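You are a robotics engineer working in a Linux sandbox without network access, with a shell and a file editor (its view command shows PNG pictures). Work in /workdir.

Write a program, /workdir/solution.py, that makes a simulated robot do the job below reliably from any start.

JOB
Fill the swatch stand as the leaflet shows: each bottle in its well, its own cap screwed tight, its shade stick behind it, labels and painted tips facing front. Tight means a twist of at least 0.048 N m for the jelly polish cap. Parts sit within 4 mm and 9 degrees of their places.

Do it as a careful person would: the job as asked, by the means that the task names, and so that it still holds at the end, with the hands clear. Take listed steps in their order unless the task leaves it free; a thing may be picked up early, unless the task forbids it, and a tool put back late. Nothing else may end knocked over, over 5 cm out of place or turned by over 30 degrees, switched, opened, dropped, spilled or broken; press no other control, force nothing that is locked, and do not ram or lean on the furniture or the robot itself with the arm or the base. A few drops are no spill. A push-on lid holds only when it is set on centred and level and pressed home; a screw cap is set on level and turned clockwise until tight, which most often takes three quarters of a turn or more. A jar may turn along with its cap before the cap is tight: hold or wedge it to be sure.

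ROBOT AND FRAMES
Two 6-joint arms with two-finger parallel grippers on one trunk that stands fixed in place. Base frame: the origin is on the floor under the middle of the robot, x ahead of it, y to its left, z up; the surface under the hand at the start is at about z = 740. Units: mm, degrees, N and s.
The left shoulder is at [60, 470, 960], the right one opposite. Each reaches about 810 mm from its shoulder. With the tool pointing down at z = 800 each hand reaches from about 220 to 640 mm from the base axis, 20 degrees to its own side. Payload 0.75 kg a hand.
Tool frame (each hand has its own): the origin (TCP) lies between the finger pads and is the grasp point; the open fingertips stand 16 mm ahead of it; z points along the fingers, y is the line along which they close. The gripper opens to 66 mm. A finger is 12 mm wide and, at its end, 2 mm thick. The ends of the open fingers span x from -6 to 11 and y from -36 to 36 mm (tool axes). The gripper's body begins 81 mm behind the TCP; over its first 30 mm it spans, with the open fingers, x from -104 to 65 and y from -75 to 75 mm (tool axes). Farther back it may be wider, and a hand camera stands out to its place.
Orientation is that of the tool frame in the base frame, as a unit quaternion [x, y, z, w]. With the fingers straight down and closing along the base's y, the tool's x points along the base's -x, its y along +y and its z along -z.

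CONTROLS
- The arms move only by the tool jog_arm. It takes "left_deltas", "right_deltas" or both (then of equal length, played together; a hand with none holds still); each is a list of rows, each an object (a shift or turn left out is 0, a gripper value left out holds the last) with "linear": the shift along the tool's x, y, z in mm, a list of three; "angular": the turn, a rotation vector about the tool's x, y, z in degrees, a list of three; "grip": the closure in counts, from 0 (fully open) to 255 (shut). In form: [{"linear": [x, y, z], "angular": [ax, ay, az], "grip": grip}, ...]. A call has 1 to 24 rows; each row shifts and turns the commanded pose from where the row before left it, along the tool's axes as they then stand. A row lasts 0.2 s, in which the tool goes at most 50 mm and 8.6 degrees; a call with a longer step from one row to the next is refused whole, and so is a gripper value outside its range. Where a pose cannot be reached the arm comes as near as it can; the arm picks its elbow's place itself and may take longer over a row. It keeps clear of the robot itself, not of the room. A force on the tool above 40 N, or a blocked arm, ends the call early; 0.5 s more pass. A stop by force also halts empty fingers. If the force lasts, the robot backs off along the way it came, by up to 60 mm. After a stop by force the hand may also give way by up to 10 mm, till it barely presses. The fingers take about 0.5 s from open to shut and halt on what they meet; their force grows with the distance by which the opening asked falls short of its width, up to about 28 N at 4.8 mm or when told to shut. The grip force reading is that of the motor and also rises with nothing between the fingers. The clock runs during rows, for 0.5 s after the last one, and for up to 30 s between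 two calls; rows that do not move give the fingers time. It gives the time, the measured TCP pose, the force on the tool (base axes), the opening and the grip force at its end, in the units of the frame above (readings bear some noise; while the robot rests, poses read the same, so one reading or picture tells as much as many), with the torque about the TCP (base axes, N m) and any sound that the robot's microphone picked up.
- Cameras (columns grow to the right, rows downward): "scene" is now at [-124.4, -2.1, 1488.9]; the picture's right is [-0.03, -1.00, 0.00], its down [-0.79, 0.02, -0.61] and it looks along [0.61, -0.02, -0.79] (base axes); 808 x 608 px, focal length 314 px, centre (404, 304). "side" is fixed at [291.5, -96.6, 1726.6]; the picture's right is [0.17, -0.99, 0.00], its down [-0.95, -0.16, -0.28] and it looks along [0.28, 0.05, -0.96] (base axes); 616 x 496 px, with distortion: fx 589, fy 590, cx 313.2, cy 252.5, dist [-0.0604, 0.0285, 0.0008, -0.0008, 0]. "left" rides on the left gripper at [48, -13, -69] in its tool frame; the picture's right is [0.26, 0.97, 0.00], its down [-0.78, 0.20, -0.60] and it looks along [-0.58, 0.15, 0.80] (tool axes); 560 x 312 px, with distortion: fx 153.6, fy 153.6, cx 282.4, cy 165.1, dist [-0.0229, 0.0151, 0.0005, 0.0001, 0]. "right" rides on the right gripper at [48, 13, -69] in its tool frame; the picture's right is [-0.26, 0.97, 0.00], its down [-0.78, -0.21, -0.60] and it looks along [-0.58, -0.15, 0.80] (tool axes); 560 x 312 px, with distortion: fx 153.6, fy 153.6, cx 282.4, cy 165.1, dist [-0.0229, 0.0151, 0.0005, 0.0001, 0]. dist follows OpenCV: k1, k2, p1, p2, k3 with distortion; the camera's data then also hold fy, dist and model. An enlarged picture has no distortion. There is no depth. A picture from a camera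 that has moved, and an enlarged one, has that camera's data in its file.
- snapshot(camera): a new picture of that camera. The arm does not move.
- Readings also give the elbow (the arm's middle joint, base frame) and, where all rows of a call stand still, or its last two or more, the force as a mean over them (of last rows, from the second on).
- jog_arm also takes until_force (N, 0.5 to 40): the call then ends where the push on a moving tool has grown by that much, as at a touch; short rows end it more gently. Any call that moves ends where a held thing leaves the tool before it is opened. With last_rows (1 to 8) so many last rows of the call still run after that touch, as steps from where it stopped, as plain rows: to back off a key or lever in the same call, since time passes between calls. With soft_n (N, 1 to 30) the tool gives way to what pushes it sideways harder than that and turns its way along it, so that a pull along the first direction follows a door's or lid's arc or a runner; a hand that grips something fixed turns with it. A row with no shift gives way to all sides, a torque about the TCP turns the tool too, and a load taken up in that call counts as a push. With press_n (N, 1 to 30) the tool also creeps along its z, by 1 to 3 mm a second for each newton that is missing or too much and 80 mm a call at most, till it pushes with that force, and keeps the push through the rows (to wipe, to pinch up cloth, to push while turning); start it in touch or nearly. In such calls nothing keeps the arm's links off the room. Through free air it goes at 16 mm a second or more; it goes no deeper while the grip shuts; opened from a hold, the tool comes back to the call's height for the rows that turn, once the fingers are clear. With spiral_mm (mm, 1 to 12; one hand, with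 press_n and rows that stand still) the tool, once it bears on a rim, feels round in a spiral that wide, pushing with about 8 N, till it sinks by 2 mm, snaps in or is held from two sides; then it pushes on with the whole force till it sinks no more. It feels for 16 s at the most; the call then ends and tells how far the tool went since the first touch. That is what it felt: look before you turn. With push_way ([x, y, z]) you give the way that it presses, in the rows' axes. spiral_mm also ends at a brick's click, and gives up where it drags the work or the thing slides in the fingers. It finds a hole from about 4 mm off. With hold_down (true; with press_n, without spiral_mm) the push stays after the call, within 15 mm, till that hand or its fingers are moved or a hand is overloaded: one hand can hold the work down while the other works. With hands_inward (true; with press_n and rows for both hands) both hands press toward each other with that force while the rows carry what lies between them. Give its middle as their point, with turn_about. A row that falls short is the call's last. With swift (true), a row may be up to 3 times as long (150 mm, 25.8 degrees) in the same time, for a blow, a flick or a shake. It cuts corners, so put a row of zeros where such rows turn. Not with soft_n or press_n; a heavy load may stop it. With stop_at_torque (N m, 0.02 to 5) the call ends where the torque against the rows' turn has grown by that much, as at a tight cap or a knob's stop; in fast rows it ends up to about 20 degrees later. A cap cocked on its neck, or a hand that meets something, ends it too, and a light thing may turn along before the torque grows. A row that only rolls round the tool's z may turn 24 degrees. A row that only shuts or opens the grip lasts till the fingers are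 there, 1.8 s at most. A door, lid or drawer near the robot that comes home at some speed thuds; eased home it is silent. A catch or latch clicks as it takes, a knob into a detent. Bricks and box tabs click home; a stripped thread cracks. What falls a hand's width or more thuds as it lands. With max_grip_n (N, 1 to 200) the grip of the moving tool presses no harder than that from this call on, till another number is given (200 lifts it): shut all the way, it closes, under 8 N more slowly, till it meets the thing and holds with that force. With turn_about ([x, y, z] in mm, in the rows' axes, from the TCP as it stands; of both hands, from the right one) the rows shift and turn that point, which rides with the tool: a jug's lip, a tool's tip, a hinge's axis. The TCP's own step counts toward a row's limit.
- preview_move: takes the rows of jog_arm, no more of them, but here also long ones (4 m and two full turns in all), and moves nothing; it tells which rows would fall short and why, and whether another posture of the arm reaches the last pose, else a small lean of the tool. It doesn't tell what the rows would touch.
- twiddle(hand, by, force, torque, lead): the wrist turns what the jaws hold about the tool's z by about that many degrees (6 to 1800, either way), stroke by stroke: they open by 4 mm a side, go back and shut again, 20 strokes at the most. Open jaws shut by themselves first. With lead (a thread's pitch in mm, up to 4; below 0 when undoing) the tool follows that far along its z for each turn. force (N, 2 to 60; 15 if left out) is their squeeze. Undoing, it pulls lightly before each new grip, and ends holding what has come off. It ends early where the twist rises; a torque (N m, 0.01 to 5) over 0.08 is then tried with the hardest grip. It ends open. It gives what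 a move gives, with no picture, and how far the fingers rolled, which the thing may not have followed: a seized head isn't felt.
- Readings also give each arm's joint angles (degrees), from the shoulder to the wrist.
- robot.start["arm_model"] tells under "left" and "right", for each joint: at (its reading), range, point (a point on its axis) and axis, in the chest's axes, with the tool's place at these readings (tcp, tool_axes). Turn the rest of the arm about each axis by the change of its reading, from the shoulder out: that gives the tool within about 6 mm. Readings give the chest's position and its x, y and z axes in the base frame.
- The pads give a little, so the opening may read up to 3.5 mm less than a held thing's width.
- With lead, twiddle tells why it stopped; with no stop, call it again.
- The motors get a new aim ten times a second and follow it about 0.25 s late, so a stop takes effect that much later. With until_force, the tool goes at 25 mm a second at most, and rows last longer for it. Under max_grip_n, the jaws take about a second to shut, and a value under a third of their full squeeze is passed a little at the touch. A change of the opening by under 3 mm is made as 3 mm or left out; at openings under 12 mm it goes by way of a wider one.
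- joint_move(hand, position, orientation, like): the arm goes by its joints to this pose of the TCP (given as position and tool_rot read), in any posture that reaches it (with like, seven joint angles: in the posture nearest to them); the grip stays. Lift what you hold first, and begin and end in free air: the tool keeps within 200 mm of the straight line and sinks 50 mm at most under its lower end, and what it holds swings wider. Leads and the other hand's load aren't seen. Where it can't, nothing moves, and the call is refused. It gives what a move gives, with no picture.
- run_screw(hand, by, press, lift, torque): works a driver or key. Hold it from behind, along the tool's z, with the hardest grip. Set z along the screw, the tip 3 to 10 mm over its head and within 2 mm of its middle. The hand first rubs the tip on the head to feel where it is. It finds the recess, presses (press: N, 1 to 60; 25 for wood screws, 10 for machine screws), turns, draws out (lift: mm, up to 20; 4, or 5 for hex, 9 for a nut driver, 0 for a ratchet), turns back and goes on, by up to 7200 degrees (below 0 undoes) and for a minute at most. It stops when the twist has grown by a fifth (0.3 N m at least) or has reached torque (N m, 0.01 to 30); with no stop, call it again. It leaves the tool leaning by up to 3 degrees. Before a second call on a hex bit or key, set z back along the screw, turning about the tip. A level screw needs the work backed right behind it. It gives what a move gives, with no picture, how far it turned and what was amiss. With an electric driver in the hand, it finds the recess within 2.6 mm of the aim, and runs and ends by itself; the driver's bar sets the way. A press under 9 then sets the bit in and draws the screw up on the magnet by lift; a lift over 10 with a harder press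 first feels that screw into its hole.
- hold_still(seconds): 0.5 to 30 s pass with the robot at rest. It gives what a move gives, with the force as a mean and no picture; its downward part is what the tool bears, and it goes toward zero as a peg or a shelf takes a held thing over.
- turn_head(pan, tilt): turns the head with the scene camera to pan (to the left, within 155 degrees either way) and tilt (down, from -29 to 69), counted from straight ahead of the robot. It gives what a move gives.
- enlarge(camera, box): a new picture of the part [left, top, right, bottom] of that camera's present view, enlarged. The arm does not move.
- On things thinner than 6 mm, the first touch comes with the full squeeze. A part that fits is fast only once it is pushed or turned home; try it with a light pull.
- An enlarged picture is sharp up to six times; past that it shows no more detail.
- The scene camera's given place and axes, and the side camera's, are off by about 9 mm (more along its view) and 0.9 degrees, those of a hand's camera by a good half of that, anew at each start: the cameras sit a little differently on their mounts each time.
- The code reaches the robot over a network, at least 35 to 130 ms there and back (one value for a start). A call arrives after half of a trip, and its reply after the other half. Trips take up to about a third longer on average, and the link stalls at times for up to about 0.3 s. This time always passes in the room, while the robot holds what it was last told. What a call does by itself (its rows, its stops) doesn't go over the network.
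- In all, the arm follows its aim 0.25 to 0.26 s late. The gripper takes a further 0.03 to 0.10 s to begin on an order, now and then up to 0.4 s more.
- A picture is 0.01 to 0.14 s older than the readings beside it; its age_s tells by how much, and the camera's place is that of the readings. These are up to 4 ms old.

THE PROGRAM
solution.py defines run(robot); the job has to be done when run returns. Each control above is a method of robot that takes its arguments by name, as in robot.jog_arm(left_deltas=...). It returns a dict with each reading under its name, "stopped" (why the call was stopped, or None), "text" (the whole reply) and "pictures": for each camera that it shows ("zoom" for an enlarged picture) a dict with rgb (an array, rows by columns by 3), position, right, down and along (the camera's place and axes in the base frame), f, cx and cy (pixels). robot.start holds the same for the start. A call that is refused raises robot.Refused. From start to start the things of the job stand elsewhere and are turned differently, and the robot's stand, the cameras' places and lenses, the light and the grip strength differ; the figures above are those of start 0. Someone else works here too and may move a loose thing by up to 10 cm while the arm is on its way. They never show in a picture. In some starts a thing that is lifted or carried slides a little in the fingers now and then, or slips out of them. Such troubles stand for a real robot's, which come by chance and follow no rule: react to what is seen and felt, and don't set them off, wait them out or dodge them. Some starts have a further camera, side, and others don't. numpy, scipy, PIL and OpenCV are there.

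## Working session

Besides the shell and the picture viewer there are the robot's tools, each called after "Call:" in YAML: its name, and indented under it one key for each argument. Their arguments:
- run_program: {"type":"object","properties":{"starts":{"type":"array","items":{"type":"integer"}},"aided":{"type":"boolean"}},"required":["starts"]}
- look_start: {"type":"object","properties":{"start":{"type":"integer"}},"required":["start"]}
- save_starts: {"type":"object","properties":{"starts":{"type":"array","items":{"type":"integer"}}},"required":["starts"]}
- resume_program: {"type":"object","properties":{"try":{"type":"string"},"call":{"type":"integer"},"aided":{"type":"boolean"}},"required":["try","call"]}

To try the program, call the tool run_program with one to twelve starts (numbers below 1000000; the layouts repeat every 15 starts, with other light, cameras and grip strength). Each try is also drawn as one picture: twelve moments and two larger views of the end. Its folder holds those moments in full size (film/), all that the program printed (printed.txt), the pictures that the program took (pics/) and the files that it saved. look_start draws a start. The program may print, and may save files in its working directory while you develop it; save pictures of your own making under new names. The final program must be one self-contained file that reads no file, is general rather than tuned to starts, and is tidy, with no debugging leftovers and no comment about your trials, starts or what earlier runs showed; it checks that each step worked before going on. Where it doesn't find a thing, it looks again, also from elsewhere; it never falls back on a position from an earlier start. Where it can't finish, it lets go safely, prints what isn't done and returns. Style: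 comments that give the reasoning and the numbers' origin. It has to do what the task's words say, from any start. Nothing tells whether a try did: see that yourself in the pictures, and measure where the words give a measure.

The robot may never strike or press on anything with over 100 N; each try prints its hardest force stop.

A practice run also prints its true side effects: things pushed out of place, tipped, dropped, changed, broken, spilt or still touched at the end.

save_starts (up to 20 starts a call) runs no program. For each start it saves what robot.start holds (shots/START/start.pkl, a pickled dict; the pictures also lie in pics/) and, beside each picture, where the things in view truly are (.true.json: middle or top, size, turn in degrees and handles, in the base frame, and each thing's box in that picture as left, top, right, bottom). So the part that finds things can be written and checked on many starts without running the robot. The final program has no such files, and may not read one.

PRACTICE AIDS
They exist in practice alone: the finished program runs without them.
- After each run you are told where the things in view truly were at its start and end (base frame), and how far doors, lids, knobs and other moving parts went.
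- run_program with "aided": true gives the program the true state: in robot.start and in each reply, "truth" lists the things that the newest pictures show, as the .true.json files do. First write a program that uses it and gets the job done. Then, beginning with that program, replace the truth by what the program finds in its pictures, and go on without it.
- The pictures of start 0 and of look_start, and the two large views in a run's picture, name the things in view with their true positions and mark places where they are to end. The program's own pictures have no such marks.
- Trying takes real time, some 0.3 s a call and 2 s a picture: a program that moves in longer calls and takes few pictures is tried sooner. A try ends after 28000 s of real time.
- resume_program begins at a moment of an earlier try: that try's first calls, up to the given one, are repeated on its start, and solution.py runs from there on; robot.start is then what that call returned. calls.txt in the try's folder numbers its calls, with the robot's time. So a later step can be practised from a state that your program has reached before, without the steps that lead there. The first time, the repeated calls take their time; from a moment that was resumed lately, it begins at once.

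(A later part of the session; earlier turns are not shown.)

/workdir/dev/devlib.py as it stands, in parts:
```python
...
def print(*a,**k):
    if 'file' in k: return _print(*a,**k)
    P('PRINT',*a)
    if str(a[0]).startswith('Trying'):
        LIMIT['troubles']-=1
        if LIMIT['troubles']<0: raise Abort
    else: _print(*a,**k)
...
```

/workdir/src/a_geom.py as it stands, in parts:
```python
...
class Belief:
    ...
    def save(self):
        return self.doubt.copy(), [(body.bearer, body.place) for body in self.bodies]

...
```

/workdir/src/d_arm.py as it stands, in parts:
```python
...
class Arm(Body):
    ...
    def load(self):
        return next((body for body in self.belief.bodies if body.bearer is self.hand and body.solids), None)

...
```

Call:
run_program:
  starts: [600000,600001,600003,600004,600005,600007,600008,600010,600011,600012,600013,600014]

```text
start 600000: the program ran to its end; ended at 2380 s after 1230 calls; force stops 0; side effects: none; picture: runs/047_start600000/film.png
truly, at the start (base frame, mm): jelly polish bottle middle [523.0, 187.0, 768.0], turned -90.0 degrees; shade stick middle [616.0, -243.0, 800.0], turned -90.0 degrees; jelly polish bottle middle [473.0, 142.0, 768.0], turned -90.0 degrees; shade stick middle [616.0, 190.0, 800.0], turned -90.0 degrees; jelly polish bottle middle [523.0, 232.0, 768.0], turned -90.0 degrees; shade stick middle [616.0, -329.0, 800.0], turned -90.0 degrees; jelly polish bottle middle [487.0, 225.0, 768.0], turned -157.0 degrees; shade stick middle [616.0, 233.0, 800.0], turned -90.0 degrees; jelly polish bottle middle [523.0, 142.0, 768.0], turned -90.0 degrees; shade stick middle [616.0, 147.0, 800.0], turned -90.0 degrees; jelly polish bottle middle [473.0, 187.0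, 768.0], turned -90.0 degrees; shade stick middle [616.0, -286.0, 800.0], turned -90.0 degrees; jelly polish cap middle [473.0, -328.0, 782.0], turned -90.0 degrees; jelly polish cap middle [523.0, -283.0, 782.0], turned -90.0 degrees; jelly polish cap middle [473.0, -238.0, 782.0], turned -90.0 degrees; jelly polish cap middle [523.0, -328.0, 782.0], turned -90.0 degrees
truly, at the end (base frame, mm): jelly polish bottle middle [538.0, 67.0, 779.0], turned -91.0 degrees; shade stick middle [580.0, 66.0, 804.0], turned -92.0 degrees; jelly polish bottle middle [537.0, 21.0, 779.0], turned -90.0 degrees; shade stick middle [578.0, 21.0, 804.0], turned -91.0 degrees; jelly polish bottle middle [536.0, -24.0, 779.0], turned -91.0 degrees; shade stick middle [580.0, -25.0, 804.0], turned -91.0 degrees; jelly polish bottle middle [536.0, -71.0, 779.0], turned -91.0 degrees; shade stick middle [580.0, -71.0, 804.0], turned -90.0 degrees; jelly polish bottle middle [535.0, -117.0, 779.0], turned -92.0 degrees; shade stick middle [580.0, -117.0, 804.0], turned -91.0 degrees; jelly polish bottle middle [534.0, -163.0, 779.0], turned -91.0 degrees; shade stick middle [580.0, -163.0, 804.0], turned -91.0 degrees; jelly polish cap middle [538.0, 67.0, 794.0], turned 79.0 degrees; jelly polish cap middle [537.0, 21.0, 794.0], turned 47.0 degrees; jelly polish cap middle [536.0, -24.0, 794.0], turned 43.0 degrees; jelly polish cap middle [536.0, -71.0, 794.0], turned 74.0 degrees
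The stand is filled and the caps are tight.

start 600001: the program ran to its end; ended at 2388 s after 1197 calls; force stops 0; side effects: none; picture: runs/047_start600001/film.png
truly, at the start (base frame, mm): jelly polish bottle middle [523.0, 187.0, 768.0], turned -90.0 degrees; shade stick middle [616.0, -243.0, 800.0], turned -90.0 degrees; jelly polish bottle middle [473.0, 142.0, 768.0], turned -90.0 degrees; shade stick middle [616.0, 190.0, 800.0], turned -90.0 degrees; jelly polish bottle middle [543.0, 229.0, 768.0], turned -20.0 degrees; shade stick middle [616.0, -329.0, 800.0], turned -90.0 degrees; jelly polish bottle middle [473.0, 232.0, 768.0], turned -90.0 degrees; shade stick middle [616.0, 233.0, 800.0], turned -90.0 degrees; jelly polish bottle middle [523.0, 142.0, 768.0], turned -90.0 degrees; shade stick middle [616.0, 147.0, 800.0], turned -90.0 degrees; jelly polish bottle middle [473.0, 187.0, 768.0], turned -90.0 degrees; shade stick middle [616.0, -286.0, 800.0], turned -90.0 degrees; jelly polish cap middle [473.0, -328.0, 782.0], turned -90.0 degrees; jelly polish cap middle [523.0, -283.0, 782.0], turned -90.0 degrees; jelly polish cap middle [473.0, -238.0, 782.0], turned -90.0 degrees; jelly polish cap middle [523.0, -328.0, 782.0], turned -90.0 degrees
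truly, at the end (base frame, mm): jelly polish bottle middle [535.0, 66.0, 779.0], turned -91.0 degrees; shade stick middle [579.0, 66.0, 804.0], turned -90.0 degrees; jelly polish bottle middle [535.0, 21.0, 779.0], turned -90.0 degrees; shade stick middle [576.0, 20.0, 804.0], turned -90.0 degrees; jelly polish bottle middle [534.0, -26.0, 779.0], turned -90.0 degrees; shade stick middle [579.0, -26.0, 804.0], turned -89.0 degrees; jelly polish bottle middle [535.0, -71.0, 779.0], turned -90.0 degrees; shade stick middle [578.0, -72.0, 804.0], turned -89.0 degrees; jelly polish bottle middle [535.0, -117.0, 779.0], turned -91.0 degrees; shade stick middle [579.0, -117.0, 804.0], turned -90.0 degrees; jelly polish bottle middle [535.0, -163.0, 779.0], turned -91.0 degrees; shade stick middle [579.0, -163.0, 804.0], turned -89.0 degrees; jelly polish cap middle [535.0, 66.0, 794.0], turned 61.0 degrees; jelly polish cap middle [535.0, 21.0, 794.0], turned 41.0 degrees; jelly polish cap middle [534.0, -26.0, 794.0], turned 44.0 degrees; jelly polish cap middle [535.0, -71.0, 794.0], turned 89.0 degrees
The stand is filled and the caps are tight.

start 600003: the program ran to its end; ended at 2651 s after 1308 calls; force stops 0; side effects: none; picture: runs/047_start600003/film.png
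truly, at the start (base frame, mm): jelly polish bottle middle [573.0, 187.0, 768.0], turned -90.0 degrees; shade stick middle [666.0, -243.0, 800.0], turned -90.0 degrees; jelly polish bottle middle [523.0, 142.0, 768.0], turned -90.0 degrees; shade stick middle [666.0, 190.0, 800.0], turned -90.0 degrees; jelly polish bottle middle [573.0, 232.0, 768.0], turned -90.0 degrees; shade stick middle [666.0, -329.0, 800.0], turned -90.0 degrees; jelly polish bottle middle [523.0, 232.0, 768.0], turned -90.0 degrees; shade stick middle [666.0, 233.0, 800.0], turned -90.0 degrees; jelly polish bottle middle [573.0, 142.0, 768.0], turned -90.0 degrees; shade stick middle [666.0, 147.0, 800.0], turned -90.0 degrees; jelly polish bottle middle [523.0, 187.0, 768.0], turned -90.0 degrees; shade stick middle [666.0, -286.0, 800.0], turned -90.0 degrees; jelly polish cap middle [523.0, -328.0, 782.0], turned -90.0 degrees; jelly polish cap middle [573.0, -283.0, 782.0], turned -90.0 degrees; jelly polish cap middle [523.0, -238.0, 782.0], turned -90.0 degrees; jelly polish cap middle [573.0, -328.0, 782.0], turned -90.0 degrees
truly, at the end (base frame, mm): jelly polish bottle middle [583.0, 67.0, 779.0], turned -92.0 degrees; shade stick middle [629.0, 65.0, 804.0], turned -91.0 degrees; jelly polish bottle middle [582.0, 21.0, 779.0], turned -92.0 degrees; shade stick middle [626.0, 20.0, 804.0], turned -94.0 degrees; jelly polish bottle middle [581.0, -26.0, 779.0], turned -91.0 degrees; shade stick middle [625.0, -26.0, 804.0], turned -94.0 degrees; jelly polish bottle middle [580.0, -72.0, 779.0], turned -91.0 degrees; shade stick middle [625.0, -72.0, 804.0], turned -90.0 degrees; jelly polish bottle middle [579.0, -118.0, 779.0], turned -92.0 degrees; shade stick middle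 [623.0, -118.0, 804.0], turned -91.0 degrees; jelly polish bottle middle [578.0, -164.0, 779.0], turned -92.0 degrees; shade stick middle [623.0, -164.0, 804.0], turned -91.0 degrees; jelly polish cap middle [583.0, 67.0, 794.0], turned 72.0 degrees; jelly polish cap middle [582.0, 21.0, 794.0], turned 149.0 degrees; jelly polish cap middle [581.0, -26.0, 794.0], turned 45.0 degrees; jelly polish cap middle [580.0, -72.0, 794.0], turned 60.0 degrees
Trying again, since the fingers shut to 0 mm on stick 01 Snow, not to 10.
The stand is filled and the caps are tight.

start 600004: the program ran to its end; ended at 2313 s after 1189 calls; force stops 0; side effects: none; picture: runs/047_start600004/film.png
truly, at the start (base frame, mm): jelly polish bottle middle [523.0, 187.0, 768.0], turned -90.0 degrees; shade stick middle [616.0, -243.0, 800.0], turned -90.0 degrees; jelly polish bottle middle [473.0, 142.0, 768.0], turned -90.0 degrees; shade stick middle [616.0, 190.0, 800.0], turned -90.0 degrees; jelly polish bottle middle [523.0, 232.0, 768.0], turned -90.0 degrees; shade stick middle [616.0, -329.0, 800.0], turned -90.0 degrees; jelly polish bottle middle [473.0, 232.0, 768.0], turned -90.0 degrees; shade stick middle [616.0, 233.0, 800.0], turned -90.0 degrees; jelly polish bottle middle [526.0, 131.0, 768.0], turned -104.0 degrees; shade stick middle [616.0, 147.0, 800.0], turned -90.0 degrees; jelly polish bottle middle [473.0, 187.0, 768.0], turned -90.0 degrees; shade stick middle [616.0, -286.0, 800.0], turned -90.0 degrees; jelly polish cap middle [473.0, -328.0, 782.0], turned -90.0 degrees; jelly polish cap middle [523.0, -283.0, 782.0], turned -90.0 degrees; jelly polish cap middle [473.0, -238.0, 782.0], turned -90.0 degrees; jelly polish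 cap middle [523.0, -328.0, 782.0], turned -90.0 degrees
truly, at the end (base frame, mm): jelly polish bottle middle [534.0, 67.0, 779.0], turned -90.0 degrees; shade stick middle [579.0, 66.0, 804.0], turned -91.0 degrees; jelly polish bottle middle [533.0, 21.0, 779.0], turned -91.0 degrees; shade stick middle [578.0, 21.0, 804.0], turned -90.0 degrees; jelly polish bottle middle [533.0, -26.0, 779.0], turned -90.0 degrees; shade stick middle [577.0, -25.0, 804.0], turned -91.0 degrees; jelly polish bottle middle [533.0, -72.0, 779.0], turned -91.0 degrees; shade stick middle [577.0, -72.0, 804.0], turned -90.0 degrees; jelly polish bottle middle [532.0, -118.0, 779.0], turned -91.0 degrees; shade stick middle [576.0, -118.0, 804.0], turned -90.0 degrees; jelly polish bottle middle [532.0, -163.0, 779.0], turned -90.0 degrees; shade stick middle [578.0, -164.0, 804.0], turned -91.0 degrees; jelly polish cap middle [534.0, 67.0, 794.0], turned 75.0 degrees; jelly polish cap middle [533.0, 21.0, 794.0], turned 42.0 degrees; jelly polish cap middle [533.0, -26.0, 794.0], turned 44.0 degrees; jelly polish cap middle [533.0, -72.0, 794.0], turned 74.0 degrees
The stand is filled and the caps are tight.

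start 600005: the program ran to its end; ended at 2560 s after 1265 calls; force stops 0; side effects: none; picture: runs/047_start600005/film.png
truly, at the start (base frame, mm): jelly polish bottle middle [523.0, 187.0, 768.0], turned -90.0 degrees; shade stick middle [616.0, -243.0, 800.0], turned -90.0 degrees; jelly polish bottle middle [458.0, 136.0, 768.0], turned 175.0 degrees; shade stick middle [616.0, 190.0, 800.0], turned -90.0 degrees; jelly polish bottle middle [523.0, 232.0, 768.0], turned -90.0 degrees; shade stick middle [616.0, -329.0, 800.0], turned -90.0 degrees; jelly polish bottle middle [473.0, 232.0, 768.0], turned -90.0 degrees; shade stick middle [616.0, 233.0, 800.0], turned -90.0 degrees; jelly polish bottle middle [523.0, 142.0, 768.0], turned -90.0 degrees; shade stick middle [616.0, 147.0, 800.0], turned -90.0 degrees; jelly polish bottle middle [473.0, 187.0, 768.0], turned -90.0 degrees; shade stick middle [616.0, -286.0, 800.0], turned -90.0 degrees; jelly polish cap middle [473.0, -328.0, 782.0], turned -90.0 degrees; jelly polish cap middle [523.0, -283.0, 782.0], turned -90.0 degrees; jelly polish cap middle [473.0, -238.0, 782.0], turned -90.0 degrees; jelly polish cap middle [523.0, -328.0, 782.0], turned -90.0 degrees
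truly, at the end (base frame, mm): jelly polish bottle middle [536.0, 67.0, 779.0], turned -91.0 degrees; shade stick middle [581.0, 66.0, 804.0], turned -91.0 degrees; jelly polish bottle middle [535.0, 22.0, 779.0], turned -92.0 degrees; shade stick middle [576.0, 21.0, 804.0], turned -91.0 degrees; jelly polish bottle middle [533.0, -24.0, 779.0], turned -92.0 degrees; shade stick middle [575.0, -25.0, 804.0], turned -91.0 degrees; jelly polish bottle middle [533.0, -71.0, 779.0], turned -92.0 degrees; shade stick middle [578.0, -71.0, 804.0], turned -91.0 degrees; jelly polish bottle middle [532.0, -117.0, 779.0], turned -91.0 degrees; shade stick middle [573.0, -117.0, 804.0], turned -91.0 degrees; jelly polish bottle middle [530.0, -162.0, 779.0], turned -92.0 degrees; shade stick middle [576.0, -163.0, 804.0], turned -91.0 degrees; jelly polish cap middle [536.0, 67.0, 794.0], turned 76.0 degrees; jelly polish cap middle [535.0, 22.0, 794.0], turned 42.0 degrees; jelly polish cap middle [533.0, -24.0, 794.0], turned 27.0 degrees; jelly polish cap middle [533.0, -71.0, 794.0], turned 70.0 degrees
The stand is filled and the caps are tight.

start 600007: the program ran to its end; ended at 2535 s after 1300 calls; force stops 0; side effects: none; picture: runs/047_start600007/film.png
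truly, at the start (base frame, mm): jelly polish bottle middle [523.0, 187.0, 768.0], turned -90.0 degrees; shade stick middle [616.0, -243.0, 800.0], turned -90.0 degrees; jelly polish bottle middle [489.0, 148.0, 768.0], turned -161.0 degrees; shade stick middle [616.0, 190.0, 800.0], turned -90.0 degrees; jelly polish bottle middle [513.0, 248.0, 768.0], turned -143.0 degrees; shade stick middle [616.0, -329.0, 800.0], turned -90.0 degrees; jelly polish bottle middle [473.0, 232.0, 768.0], turned -90.0 degrees; shade stick middle [616.0, 233.0, 800.0], turned -90.0 degrees; jelly polish bottle middle [523.0, 142.0, 768.0], turned -90.0 degrees; shade stick middle [616.0, 147.0, 800.0], turned -90.0 degrees; jelly polish bottle middle [473.0, 187.0, 768.0], turned -90.0 degrees; shade stick middle [616.0, -286.0, 800.0], turned -90.0 degrees; jelly polish cap middle [473.0, -328.0, 782.0], turned -90.0 degrees; jelly polish cap middle [523.0, -283.0, 782.0], turned -90.0 degrees; jelly polish cap middle [473.0, -238.0, 782.0], turned -90.0 degrees; jelly polish cap middle [523.0, -328.0, 782.0], turned -90.0 degrees
truly, at the end (base frame, mm): jelly polish bottle middle [535.0, 66.0, 779.0], turned -90.0 degrees; shade stick middle [576.0, 66.0, 804.0], turned -90.0 degrees; jelly polish bottle middle [534.0, 21.0, 779.0], turned -91.0 degrees; shade stick middle [579.0, 21.0, 804.0], turned -91.0 degrees; jelly polish bottle middle [534.0, -25.0, 779.0], turned -90.0 degrees; shade stick middle [576.0, -25.0, 804.0], turned -90.0 degrees; jelly polish bottle middle [534.0, -72.0, 779.0], turned -91.0 degrees; shade stick middle [579.0, -71.0, 804.0], turned -89.0 degrees; jelly polish bottle middle [534.0, -117.0, 779.0], turned -91.0 degrees; shade stick middle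 [580.0, -118.0, 804.0], turned -90.0 degrees; jelly polish bottle middle [533.0, -163.0, 779.0], turned -90.0 degrees; shade stick middle [580.0, -164.0, 804.0], turned -90.0 degrees; jelly polish cap middle [535.0, 66.0, 794.0], turned 74.0 degrees; jelly polish cap middle [534.0, 21.0, 794.0], turned 59.0 degrees; jelly polish cap middle [534.0, -25.0, 794.0], turned 43.0 degrees; jelly polish cap middle [534.0, -72.0, 794.0], turned 74.0 degrees
The stand is filled and the caps are tight.

start 600008: the program ran to its end; ended at 2386 s after 1198 calls; force stops 0; side effects: none; picture: runs/047_start600008/film.png
truly, at the start (base frame, mm): jelly polish bottle middle [523.0, 187.0, 768.0], turned -90.0 degrees; shade stick middle [616.0, -243.0, 800.0], turned -90.0 degrees; jelly polish bottle middle [482.0, 126.0, 768.0], turned 61.0 degrees; shade stick middle [616.0, 190.0, 800.0], turned -90.0 degrees; jelly polish bottle middle [523.0, 232.0, 768.0], turned -90.0 degrees; shade stick middle [616.0, -329.0, 800.0], turned -90.0 degrees; jelly polish bottle middle [473.0, 232.0, 768.0], turned -90.0 degrees; shade stick middle [616.0, 233.0, 800.0], turned -90.0 degrees; jelly polish bottle middle [523.0, 142.0, 768.0], turned -90.0 degrees; shade stick middle [616.0, 147.0, 800.0], turned -90.0 degrees; jelly polish bottle middle [473.0, 187.0, 768.0], turned -90.0 degrees; shade stick middle [616.0, -286.0, 800.0], turned -90.0 degrees; jelly polish cap middle [473.0, -328.0, 782.0], turned -90.0 degrees; jelly polish cap middle [523.0, -283.0, 782.0], turned -90.0 degrees; jelly polish cap middle [473.0, -238.0, 782.0], turned -90.0 degrees; jelly polish cap middle [542.0, -386.0, 749.0], turned 90.0 degrees
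truly, at the end (base frame, mm): jelly polish bottle middle [533.0, 67.0, 779.0], turned -90.0 degrees; shade stick middle [578.0, 67.0, 804.0], turned -91.0 degrees; jelly polish bottle middle [533.0, 21.0, 779.0], turned -91.0 degrees; shade stick middle [580.0, 21.0, 804.0], turned -90.0 degrees; jelly polish bottle middle [533.0, -25.0, 779.0], turned -91.0 degrees; shade stick middle [577.0, -25.0, 804.0], turned -90.0 degrees; jelly polish bottle middle [534.0, -71.0, 779.0], turned -90.0 degrees; shade stick middle [576.0, -71.0, 804.0], turned -89.0 degrees; jelly polish bottle middle [533.0, -116.0, 779.0], turned -91.0 degrees; shade stick middle [575.0, -117.0, 804.0], turned -90.0 degrees; jelly polish bottle middle [534.0, -163.0, 779.0], turned -90.0 degrees; shade stick middle [578.0, -163.0, 804.0], turned -90.0 degrees; jelly polish cap middle [533.0, 67.0, 794.0], turned 121.0 degrees; jelly polish cap middle [533.0, 21.0, 794.0], turned 44.0 degrees; jelly polish cap middle [533.0, -25.0, 794.0], turned 44.0 degrees; jelly polish cap middle [534.0, -71.0, 794.0], turned 146.0 degrees
The stand is filled and the caps are tight.

start 600010: the program ran to its end; ended at 2492 s after 1198 calls; force stops 0; side effects: none; picture: runs/047_start600010/film.png
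truly, at the start (base frame, mm): jelly polish bottle middle [523.0, 187.0, 768.0], turned -90.0 degrees; shade stick middle [616.0, -243.0, 800.0], turned -90.0 degrees; jelly polish bottle middle [486.0, 139.0, 768.0], turned -152.0 degrees; shade stick middle [616.0, 190.0, 800.0], turned -90.0 degrees; jelly polish bottle middle [523.0, 232.0, 768.0], turned -90.0 degrees; shade stick middle [616.0, -329.0, 800.0], turned -90.0 degrees; jelly polish bottle middle [473.0, 232.0, 768.0], turned -90.0 degrees; shade stick middle [616.0, 233.0, 800.0], turned -90.0 degrees; jelly polish bottle middle [528.0, 132.0, 768.0], turned 104.0 degrees; shade stick middle [616.0, 147.0, 800.0], turned -90.0 degrees; jelly polish bottle middle [473.0, 187.0, 768.0], turned -90.0 degrees; shade stick middle [616.0, -286.0, 800.0], turned -90.0 degrees; jelly polish cap middle [473.0, -328.0, 782.0], turned -90.0 degrees; jelly polish cap middle [523.0, -283.0, 782.0], turned -90.0 degrees; jelly polish cap middle [473.0, -238.0, 782.0], turned -90.0 degrees; jelly polish cap middle [523.0, -328.0, 782.0], turned -90.0 degrees
truly, at the end (base frame, mm): jelly polish bottle middle [533.0, 67.0, 779.0], turned -91.0 degrees; shade stick middle [575.0, 66.0, 804.0], turned -91.0 degrees; jelly polish bottle middle [532.0, 20.0, 779.0], turned -92.0 degrees; shade stick middle [574.0, 20.0, 804.0], turned -91.0 degrees; jelly polish bottle middle [532.0, -25.0, 779.0], turned -92.0 degrees; shade stick middle [574.0, -26.0, 804.0], turned -91.0 degrees; jelly polish bottle middle [532.0, -72.0, 779.0], turned -91.0 degrees; shade stick middle [577.0, -72.0, 804.0], turned -91.0 degrees; jelly polish bottle middle [530.0, -118.0, 779.0], turned -92.0 degrees; shade stick middle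 [577.0, -118.0, 804.0], turned -91.0 degrees; jelly polish bottle middle [530.0, -164.0, 779.0], turned -91.0 degrees; shade stick middle [571.0, -163.0, 804.0], turned -91.0 degrees; jelly polish cap middle [533.0, 67.0, 794.0], turned 76.0 degrees; jelly polish cap middle [532.0, 20.0, 794.0], turned 54.0 degrees; jelly polish cap middle [532.0, -25.0, 794.0], turned 43.0 degrees; jelly polish cap middle [532.0, -72.0, 794.0], turned 73.0 degrees
The stand is filled and the caps are tight.

start 600011: the program ran to its end; ended at 2327 s after 1168 calls; force stops 0; side effects: none; picture: runs/047_start600011/film.png
truly, at the start (base frame, mm): jelly polish bottle middle [523.0, 137.0, 768.0], turned -90.0 degrees; shade stick middle [616.0, -293.0, 800.0], turned -90.0 degrees; jelly polish bottle middle [473.0, 92.0, 768.0], turned -90.0 degrees; shade stick middle [616.0, 140.0, 800.0], turned -90.0 degrees; jelly polish bottle middle [541.0, 198.0, 768.0], turned 11.0 degrees; shade stick middle [616.0, -379.0, 800.0], turned -90.0 degrees; jelly polish bottle middle [473.0, 182.0, 768.0], turned -90.0 degrees; shade stick middle [616.0, 183.0, 800.0], turned -90.0 degrees; jelly polish bottle middle [523.0, 92.0, 768.0], turned -90.0 degrees; shade stick middle [616.0, 97.0, 800.0], turned -90.0 degrees; jelly polish bottle middle [473.0, 137.0, 768.0], turned -90.0 degrees; shade stick middle [616.0, -336.0, 800.0], turned -90.0 degrees; jelly polish cap middle [473.0, -378.0, 782.0], turned -90.0 degrees; jelly polish cap middle [523.0, -333.0, 782.0], turned -90.0 degrees; jelly polish cap middle [473.0, -288.0, 782.0], turned -90.0 degrees; jelly polish cap middle [523.0, -378.0, 782.0], turned -90.0 degrees
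truly, at the end (base frame, mm): jelly polish bottle middle [534.0, 17.0, 779.0], turned -90.0 degrees; shade stick middle [578.0, 14.0, 804.0], turned -88.0 degrees; jelly polish bottle middle [534.0, -29.0, 779.0], turned -91.0 degrees; shade stick middle [579.0, -30.0, 804.0], turned -91.0 degrees; jelly polish bottle middle [534.0, -75.0, 779.0], turned -91.0 degrees; shade stick middle [579.0, -75.0, 804.0], turned -89.0 degrees; jelly polish bottle middle [535.0, -121.0, 779.0], turned -91.0 degrees; shade stick middle [579.0, -121.0, 804.0], turned -89.0 degrees; jelly polish bottle middle [535.0, -167.0, 779.0], turned -91.0 degrees; shade stick middle [576.0, -167.0, 804.0], turned -90.0 degrees; jelly polish bottle middle [535.0, -213.0, 779.0], turned -90.0 degrees; shade stick middle [577.0, -213.0, 804.0], turned -90.0 degrees; jelly polish cap middle [534.0, 17.0, 794.0], turned 76.0 degrees; jelly polish cap middle [534.0, -29.0, 794.0], turned 42.0 degrees; jelly polish cap middle [534.0, -75.0, 794.0], turned 75.0 degrees; jelly polish cap middle [535.0, -121.0, 794.0], turned 89.0 degrees
The stand is filled and the caps are tight.

start 600012: the program ran to its end; ended at 2747 s after 1457 calls; force stops 0; side effects: none; picture: runs/047_start600012/film.png
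truly, at the start (base frame, mm): jelly polish bottle middle [573.0, 187.0, 768.0], turned -90.0 degrees; shade stick middle [666.0, -243.0, 800.0], turned -90.0 degrees; jelly polish bottle middle [528.0, 124.0, 768.0], turned -127.0 degrees; shade stick middle [666.0, 190.0, 800.0], turned -90.0 degrees; jelly polish bottle middle [573.0, 232.0, 768.0], turned -90.0 degrees; shade stick middle [666.0, -329.0, 800.0], turned -90.0 degrees; jelly polish bottle middle [523.0, 232.0, 768.0], turned -90.0 degrees; shade stick middle [666.0, 233.0, 800.0], turned -90.0 degrees; jelly polish bottle middle [578.0, 130.0, 768.0], turned -5.0 degrees; shade stick middle [666.0, 147.0, 800.0], turned -90.0 degrees; jelly polish bottle middle [523.0, 187.0, 768.0], turned -90.0 degrees; shade stick middle [666.0, -286.0, 800.0], turned -90.0 degrees; jelly polish cap middle [523.0, -328.0, 782.0], turned -90.0 degrees; jelly polish cap middle [573.0, -283.0, 782.0], turned -90.0 degrees; jelly polish cap middle [523.0, -238.0, 782.0], turned -90.0 degrees; jelly polish cap middle [573.0, -328.0, 782.0], turned -90.0 degrees
truly, at the end (base frame, mm): jelly polish bottle middle [585.0, 67.0, 779.0], turned -92.0 degrees; shade stick middle [626.0, 66.0, 804.0], turned -92.0 degrees; jelly polish bottle middle [583.0, 22.0, 779.0], turned -92.0 degrees; shade stick middle [628.0, 19.0, 804.0], turned -95.0 degrees; jelly polish bottle middle [582.0, -25.0, 779.0], turned -92.0 degrees; shade stick middle [626.0, -29.0, 804.0], turned -89.0 degrees; jelly polish bottle middle [580.0, -71.0, 779.0], turned -92.0 degrees; shade stick middle [625.0, -72.0, 804.0], turned -91.0 degrees; jelly polish bottle middle [578.0, -116.0, 779.0], turned -92.0 degrees; shade stick middle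 [620.0, -119.0, 804.0], turned -92.0 degrees; jelly polish bottle middle [577.0, -163.0, 779.0], turned -92.0 degrees; shade stick middle [622.0, -164.0, 804.0], turned -92.0 degrees; jelly polish cap middle [585.0, 67.0, 794.0], turned 90.0 degrees; jelly polish cap middle [583.0, 22.0, 794.0], turned 148.0 degrees; jelly polish cap middle [582.0, -25.0, 794.0], turned 105.0 degrees; jelly polish cap middle [580.0, -71.0, 794.0], turned 58.0 degrees
Trying again, since stick 01 Snow does not go all the way down.
The stand is filled and the caps are tight.

start 600013: the program ran to its end; ended at 2473 s after 1228 calls; force stops 0; side effects: none; picture: runs/047_start600013/film.png
truly, at the start (base frame, mm): jelly polish bottle middle [573.0, 187.0, 768.0], turned -90.0 degrees; shade stick middle [666.0, -243.0, 800.0], turned -90.0 degrees; jelly polish bottle middle [523.0, 142.0, 768.0], turned -90.0 degrees; shade stick middle [666.0, 190.0, 800.0], turned -90.0 degrees; jelly polish bottle middle [573.0, 232.0, 768.0], turned -90.0 degrees; shade stick middle [666.0, -329.0, 800.0], turned -90.0 degrees; jelly polish bottle middle [523.0, 232.0, 768.0], turned -90.0 degrees; shade stick middle [666.0, 233.0, 800.0], turned -90.0 degrees; jelly polish bottle middle [588.0, 147.0, 768.0], turned 129.0 degrees; shade stick middle [666.0, 147.0, 800.0], turned -90.0 degrees; jelly polish bottle middle [504.0, 192.0, 768.0], turned -15.0 degrees; shade stick middle [666.0, -286.0, 800.0], turned -90.0 degrees; jelly polish cap middle [523.0, -328.0, 782.0], turned -90.0 degrees; jelly polish cap middle [573.0, -283.0, 782.0], turned -90.0 degrees; jelly polish cap middle [523.0, -238.0, 782.0], turned -90.0 degrees; jelly polish cap middle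 [573.0, -328.0, 782.0], turned -90.0 degrees
truly, at the end (base frame, mm): jelly polish bottle middle [583.0, 68.0, 779.0], turned -91.0 degrees; shade stick middle [629.0, 66.0, 804.0], turned -90.0 degrees; jelly polish bottle middle [584.0, 21.0, 779.0], turned -90.0 degrees; shade stick middle [630.0, 21.0, 804.0], turned -90.0 degrees; jelly polish bottle middle [583.0, -24.0, 779.0], turned -90.0 degrees; shade stick middle [629.0, -25.0, 804.0], turned -90.0 degrees; jelly polish bottle middle [584.0, -71.0, 779.0], turned -90.0 degrees; shade stick middle [629.0, -70.0, 804.0], turned -89.0 degrees; jelly polish bottle middle [583.0, -117.0, 779.0], turned -91.0 degrees; shade stick middle [626.0, -117.0, 804.0], turned -90.0 degrees; jelly polish bottle middle [583.0, -162.0, 779.0], turned -91.0 degrees; shade stick middle [627.0, -163.0, 804.0], turned -91.0 degrees; jelly polish cap middle [583.0, 68.0, 794.0], turned 59.0 degrees; jelly polish cap middle [584.0, 21.0, 794.0], turned 148.0 degrees; jelly polish cap middle [583.0, -24.0, 794.0], turned 104.0 degrees; jelly polish cap middle [584.0, -71.0, 794.0], turned 74.0 degrees
The stand is filled and the caps are tight.

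start 600014: the program ran to its end; ended at 2465 s after 1292 calls; force stops 0; side effects: none; picture: runs/047_start600014/film.png
truly, at the start (base frame, mm): jelly polish bottle middle [573.0, 187.0, 768.0], turned -90.0 degrees; shade stick middle [666.0, -243.0, 800.0], turned -90.0 degrees; jelly polish bottle middle [523.0, 142.0, 768.0], turned -90.0 degrees; shade stick middle [666.0, 190.0, 800.0], turned -90.0 degrees; jelly polish bottle middle [557.0, 232.0, 768.0], turned 4.0 degrees; shade stick middle [666.0, -329.0, 800.0], turned -90.0 degrees; jelly polish bottle middle [523.0, 232.0, 768.0], turned -90.0 degrees; shade stick middle [666.0, 233.0, 800.0], turned -90.0 degrees; jelly polish bottle middle [573.0, 142.0, 768.0], turned -90.0 degrees; shade stick middle [666.0, 147.0, 800.0], turned -90.0 degrees; jelly polish bottle middle [509.0, 181.0, 768.0], turned 33.0 degrees; shade stick middle [666.0, -286.0, 800.0], turned -90.0 degrees; jelly polish cap middle [523.0, -328.0, 782.0], turned -90.0 degrees; jelly polish cap middle [573.0, -283.0, 782.0], turned -90.0 degrees; jelly polish cap middle [523.0, -238.0, 782.0], turned -90.0 degrees; jelly polish cap middle [573.0, -328.0, 782.0], turned -90.0 degrees
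truly, at the end (base frame, mm): jelly polish bottle middle [583.0, 67.0, 779.0], turned -91.0 degrees; shade stick middle [625.0, 66.0, 804.0], turned -91.0 degrees; jelly polish bottle middle [582.0, 22.0, 779.0], turned -91.0 degrees; shade stick middle [626.0, 21.0, 804.0], turned -93.0 degrees; jelly polish bottle middle [582.0, -24.0, 779.0], turned -91.0 degrees; shade stick middle [626.0, -25.0, 804.0], turned -89.0 degrees; jelly polish bottle middle [581.0, -71.0, 779.0], turned -91.0 degrees; shade stick middle [626.0, -71.0, 804.0], turned -89.0 degrees; jelly polish bottle middle [581.0, -117.0, 779.0], turned -89.0 degrees; shade stick middle [627.0, -117.0, 804.0], turned -91.0 degrees; jelly polish bottle middle [580.0, -163.0, 779.0], turned -93.0 degrees; shade stick middle [624.0, -163.0, 804.0], turned -91.0 degrees; jelly polish cap middle [583.0, 67.0, 794.0], turned 88.0 degrees; jelly polish cap middle [582.0, 22.0, 794.0], turned 148.0 degrees; jelly polish cap middle [582.0, -24.0, 794.0], turned 15.0 degrees; jelly polish cap middle [581.0, -71.0, 794.0], turned 62.0 degrees
Trying again, since bottle 06 Reef is not where it was thought to be.
The stand is filled and the caps are tight.
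```

```bash
cd /workdir; ls start0/pics runs/047_start600012/film | tr '\n' ' '; python - <<'E'
from PIL import Image
a=Image.open('start0/pics/000_side.png').convert('RGB'); print(a.size)
b=Image.open('runs/047_start600012/film.png').convert('RGB'); print(b.size)
im=Image.new('RGB',(1280,400+496)); im.paste(b.crop((0,600,1280,1000)),(0,0)); im.paste(a,(0,400))
c=Image.open('start0/pics/000_scene.png').convert('RGB').crop((270,200,602,448)).resize((664,496),Image.LANCZOS); im.paste(c,(616,400)); im.save('pics/a.png')
E
python - <<'E'
import json,glob
f=sorted(glob.glob('/workdir/shots/0/pics/*.true.json'))[0]; d=json.load(open(f)); print(f,type(d), list(d)[:10] if isinstance(d,dict) else len(d))
s=json.dumps(d); print(len(s)); import re; print(set(re.findall(r'"([a-z_ ]+)":',s))); print(set(re.findall(r'"name": "([^"]+)"',s)))
E
```

```text
runs/047_start600012/film: 00_0s.png 01_66s.png 02_131s.png 03_264s.png 04_415s.png 05_641s.png 06_889s.png 07_1096s.png 08_1353s.png 09_1855s.png 10_2288s.png 11_2747s.png  start0/pics: 000_left.json 000_left.png 000_right.json 000_right.png 000_scene.json 000_scene.png 000_side.json 000_side.png (616, 496)
(1280, 1000)
/workdir/shots/0/pics/000_left.true.json <class 'dict'> ['time_s', 'things']
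2647
{'things', 'centre', 'tilt', 'name', 'size', 'time_s', 'foot_top_z', 'yaw', 'box'}
{'shade stick', 'jelly polish bottle', 'jelly polish cap'}
```

View /workdir/pics/a.png

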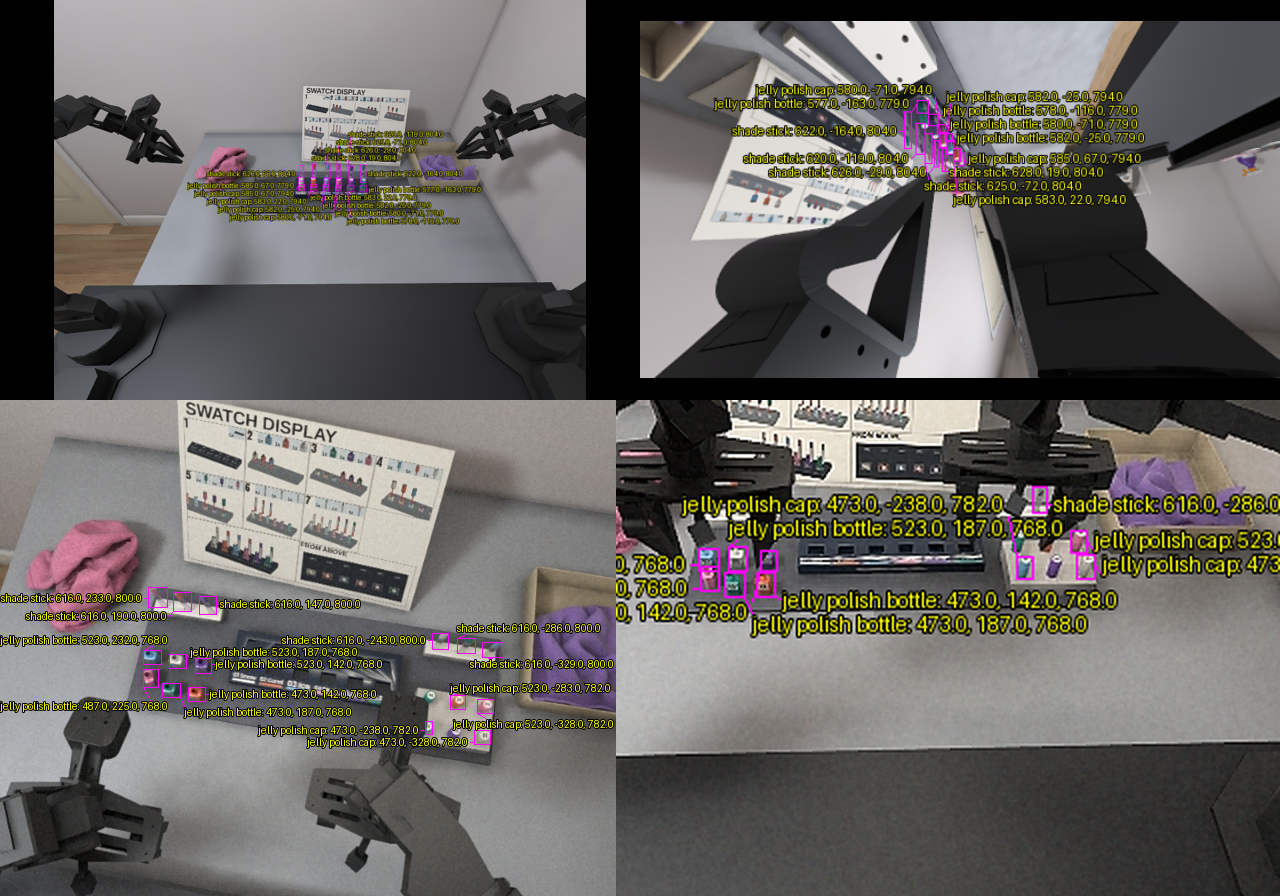

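```bash
cd /workdir; cmp solution.py final_v1.py && echo same; wc -l solution.py; ls runs | tail -15; ls src dev
```

```text
same
1947 solution.py
045_start2
046_start17
046_start2
047_start600000
047_start600001
047_start600003
047_start600004
047_start600005
047_start600007
047_start600008
047_start600010
047_start600011
047_start600012
047_start600013
047_start600014
dev:
b1.py
cal0.py
cal1.pkl
cal1.py
cal1.txt
cal2.pkl
cal2.py
cal2.txt
cal3.pkl
cal3.py
cal4.py
cal5.pkl
cal5.py
cmp.py
ctl0.py
devlib.py
dims.py
dims2.py
e1.py
e10.py
e11.py
e12.py
e2.py
e3.py
e4.py
e5.py
e6.py
e7.py
e8.py
e9.py
ed.py
f1.txt
f2.txt
fake.py
fing.py
h1.py
h2.py
kin.py
l1.py
l2.py
l3.py
l4.py
l5.py
l6.py
lag.py
lag2.py
lib.py
made.pkl
made100.pkl
made101.pkl
made102.pkl
made103.pkl
made104.pkl
made105.pkl
made106.pkl
made109.pkl
made110.pkl
made111.pkl
made112.pkl
made113.pkl
mk.sh
mkviews.py
mon.py
p1.py
p2.py
p3.py
p4.py
p5.py
p6.py
p7.py
prim.py
q1.py
q2.py
r1.py
r2.py
r3.py
s0.py
s1.py
s10.py
s11.py
s12.py
s13.py
s14.py
s2.py
s3.py
s3b.py
s4.py
s5.py
s6.py
s7.py
s8.py
s9.py
steps.sh
sum.sh
t1.py
t2.py
t3.py
t4.py
t5.py
views.pkl
vis0.py
viz.py
x1.py
x10.py
x11.py
x12.py
x2.py
x3.py
x4.py
x5.py
x6.py
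x7.py
x8.py
x9.py

src:
a_geom.py
b_model.py
c_vision.py
d_arm.py
e_world.py
f_plan.py
g_work.py
```

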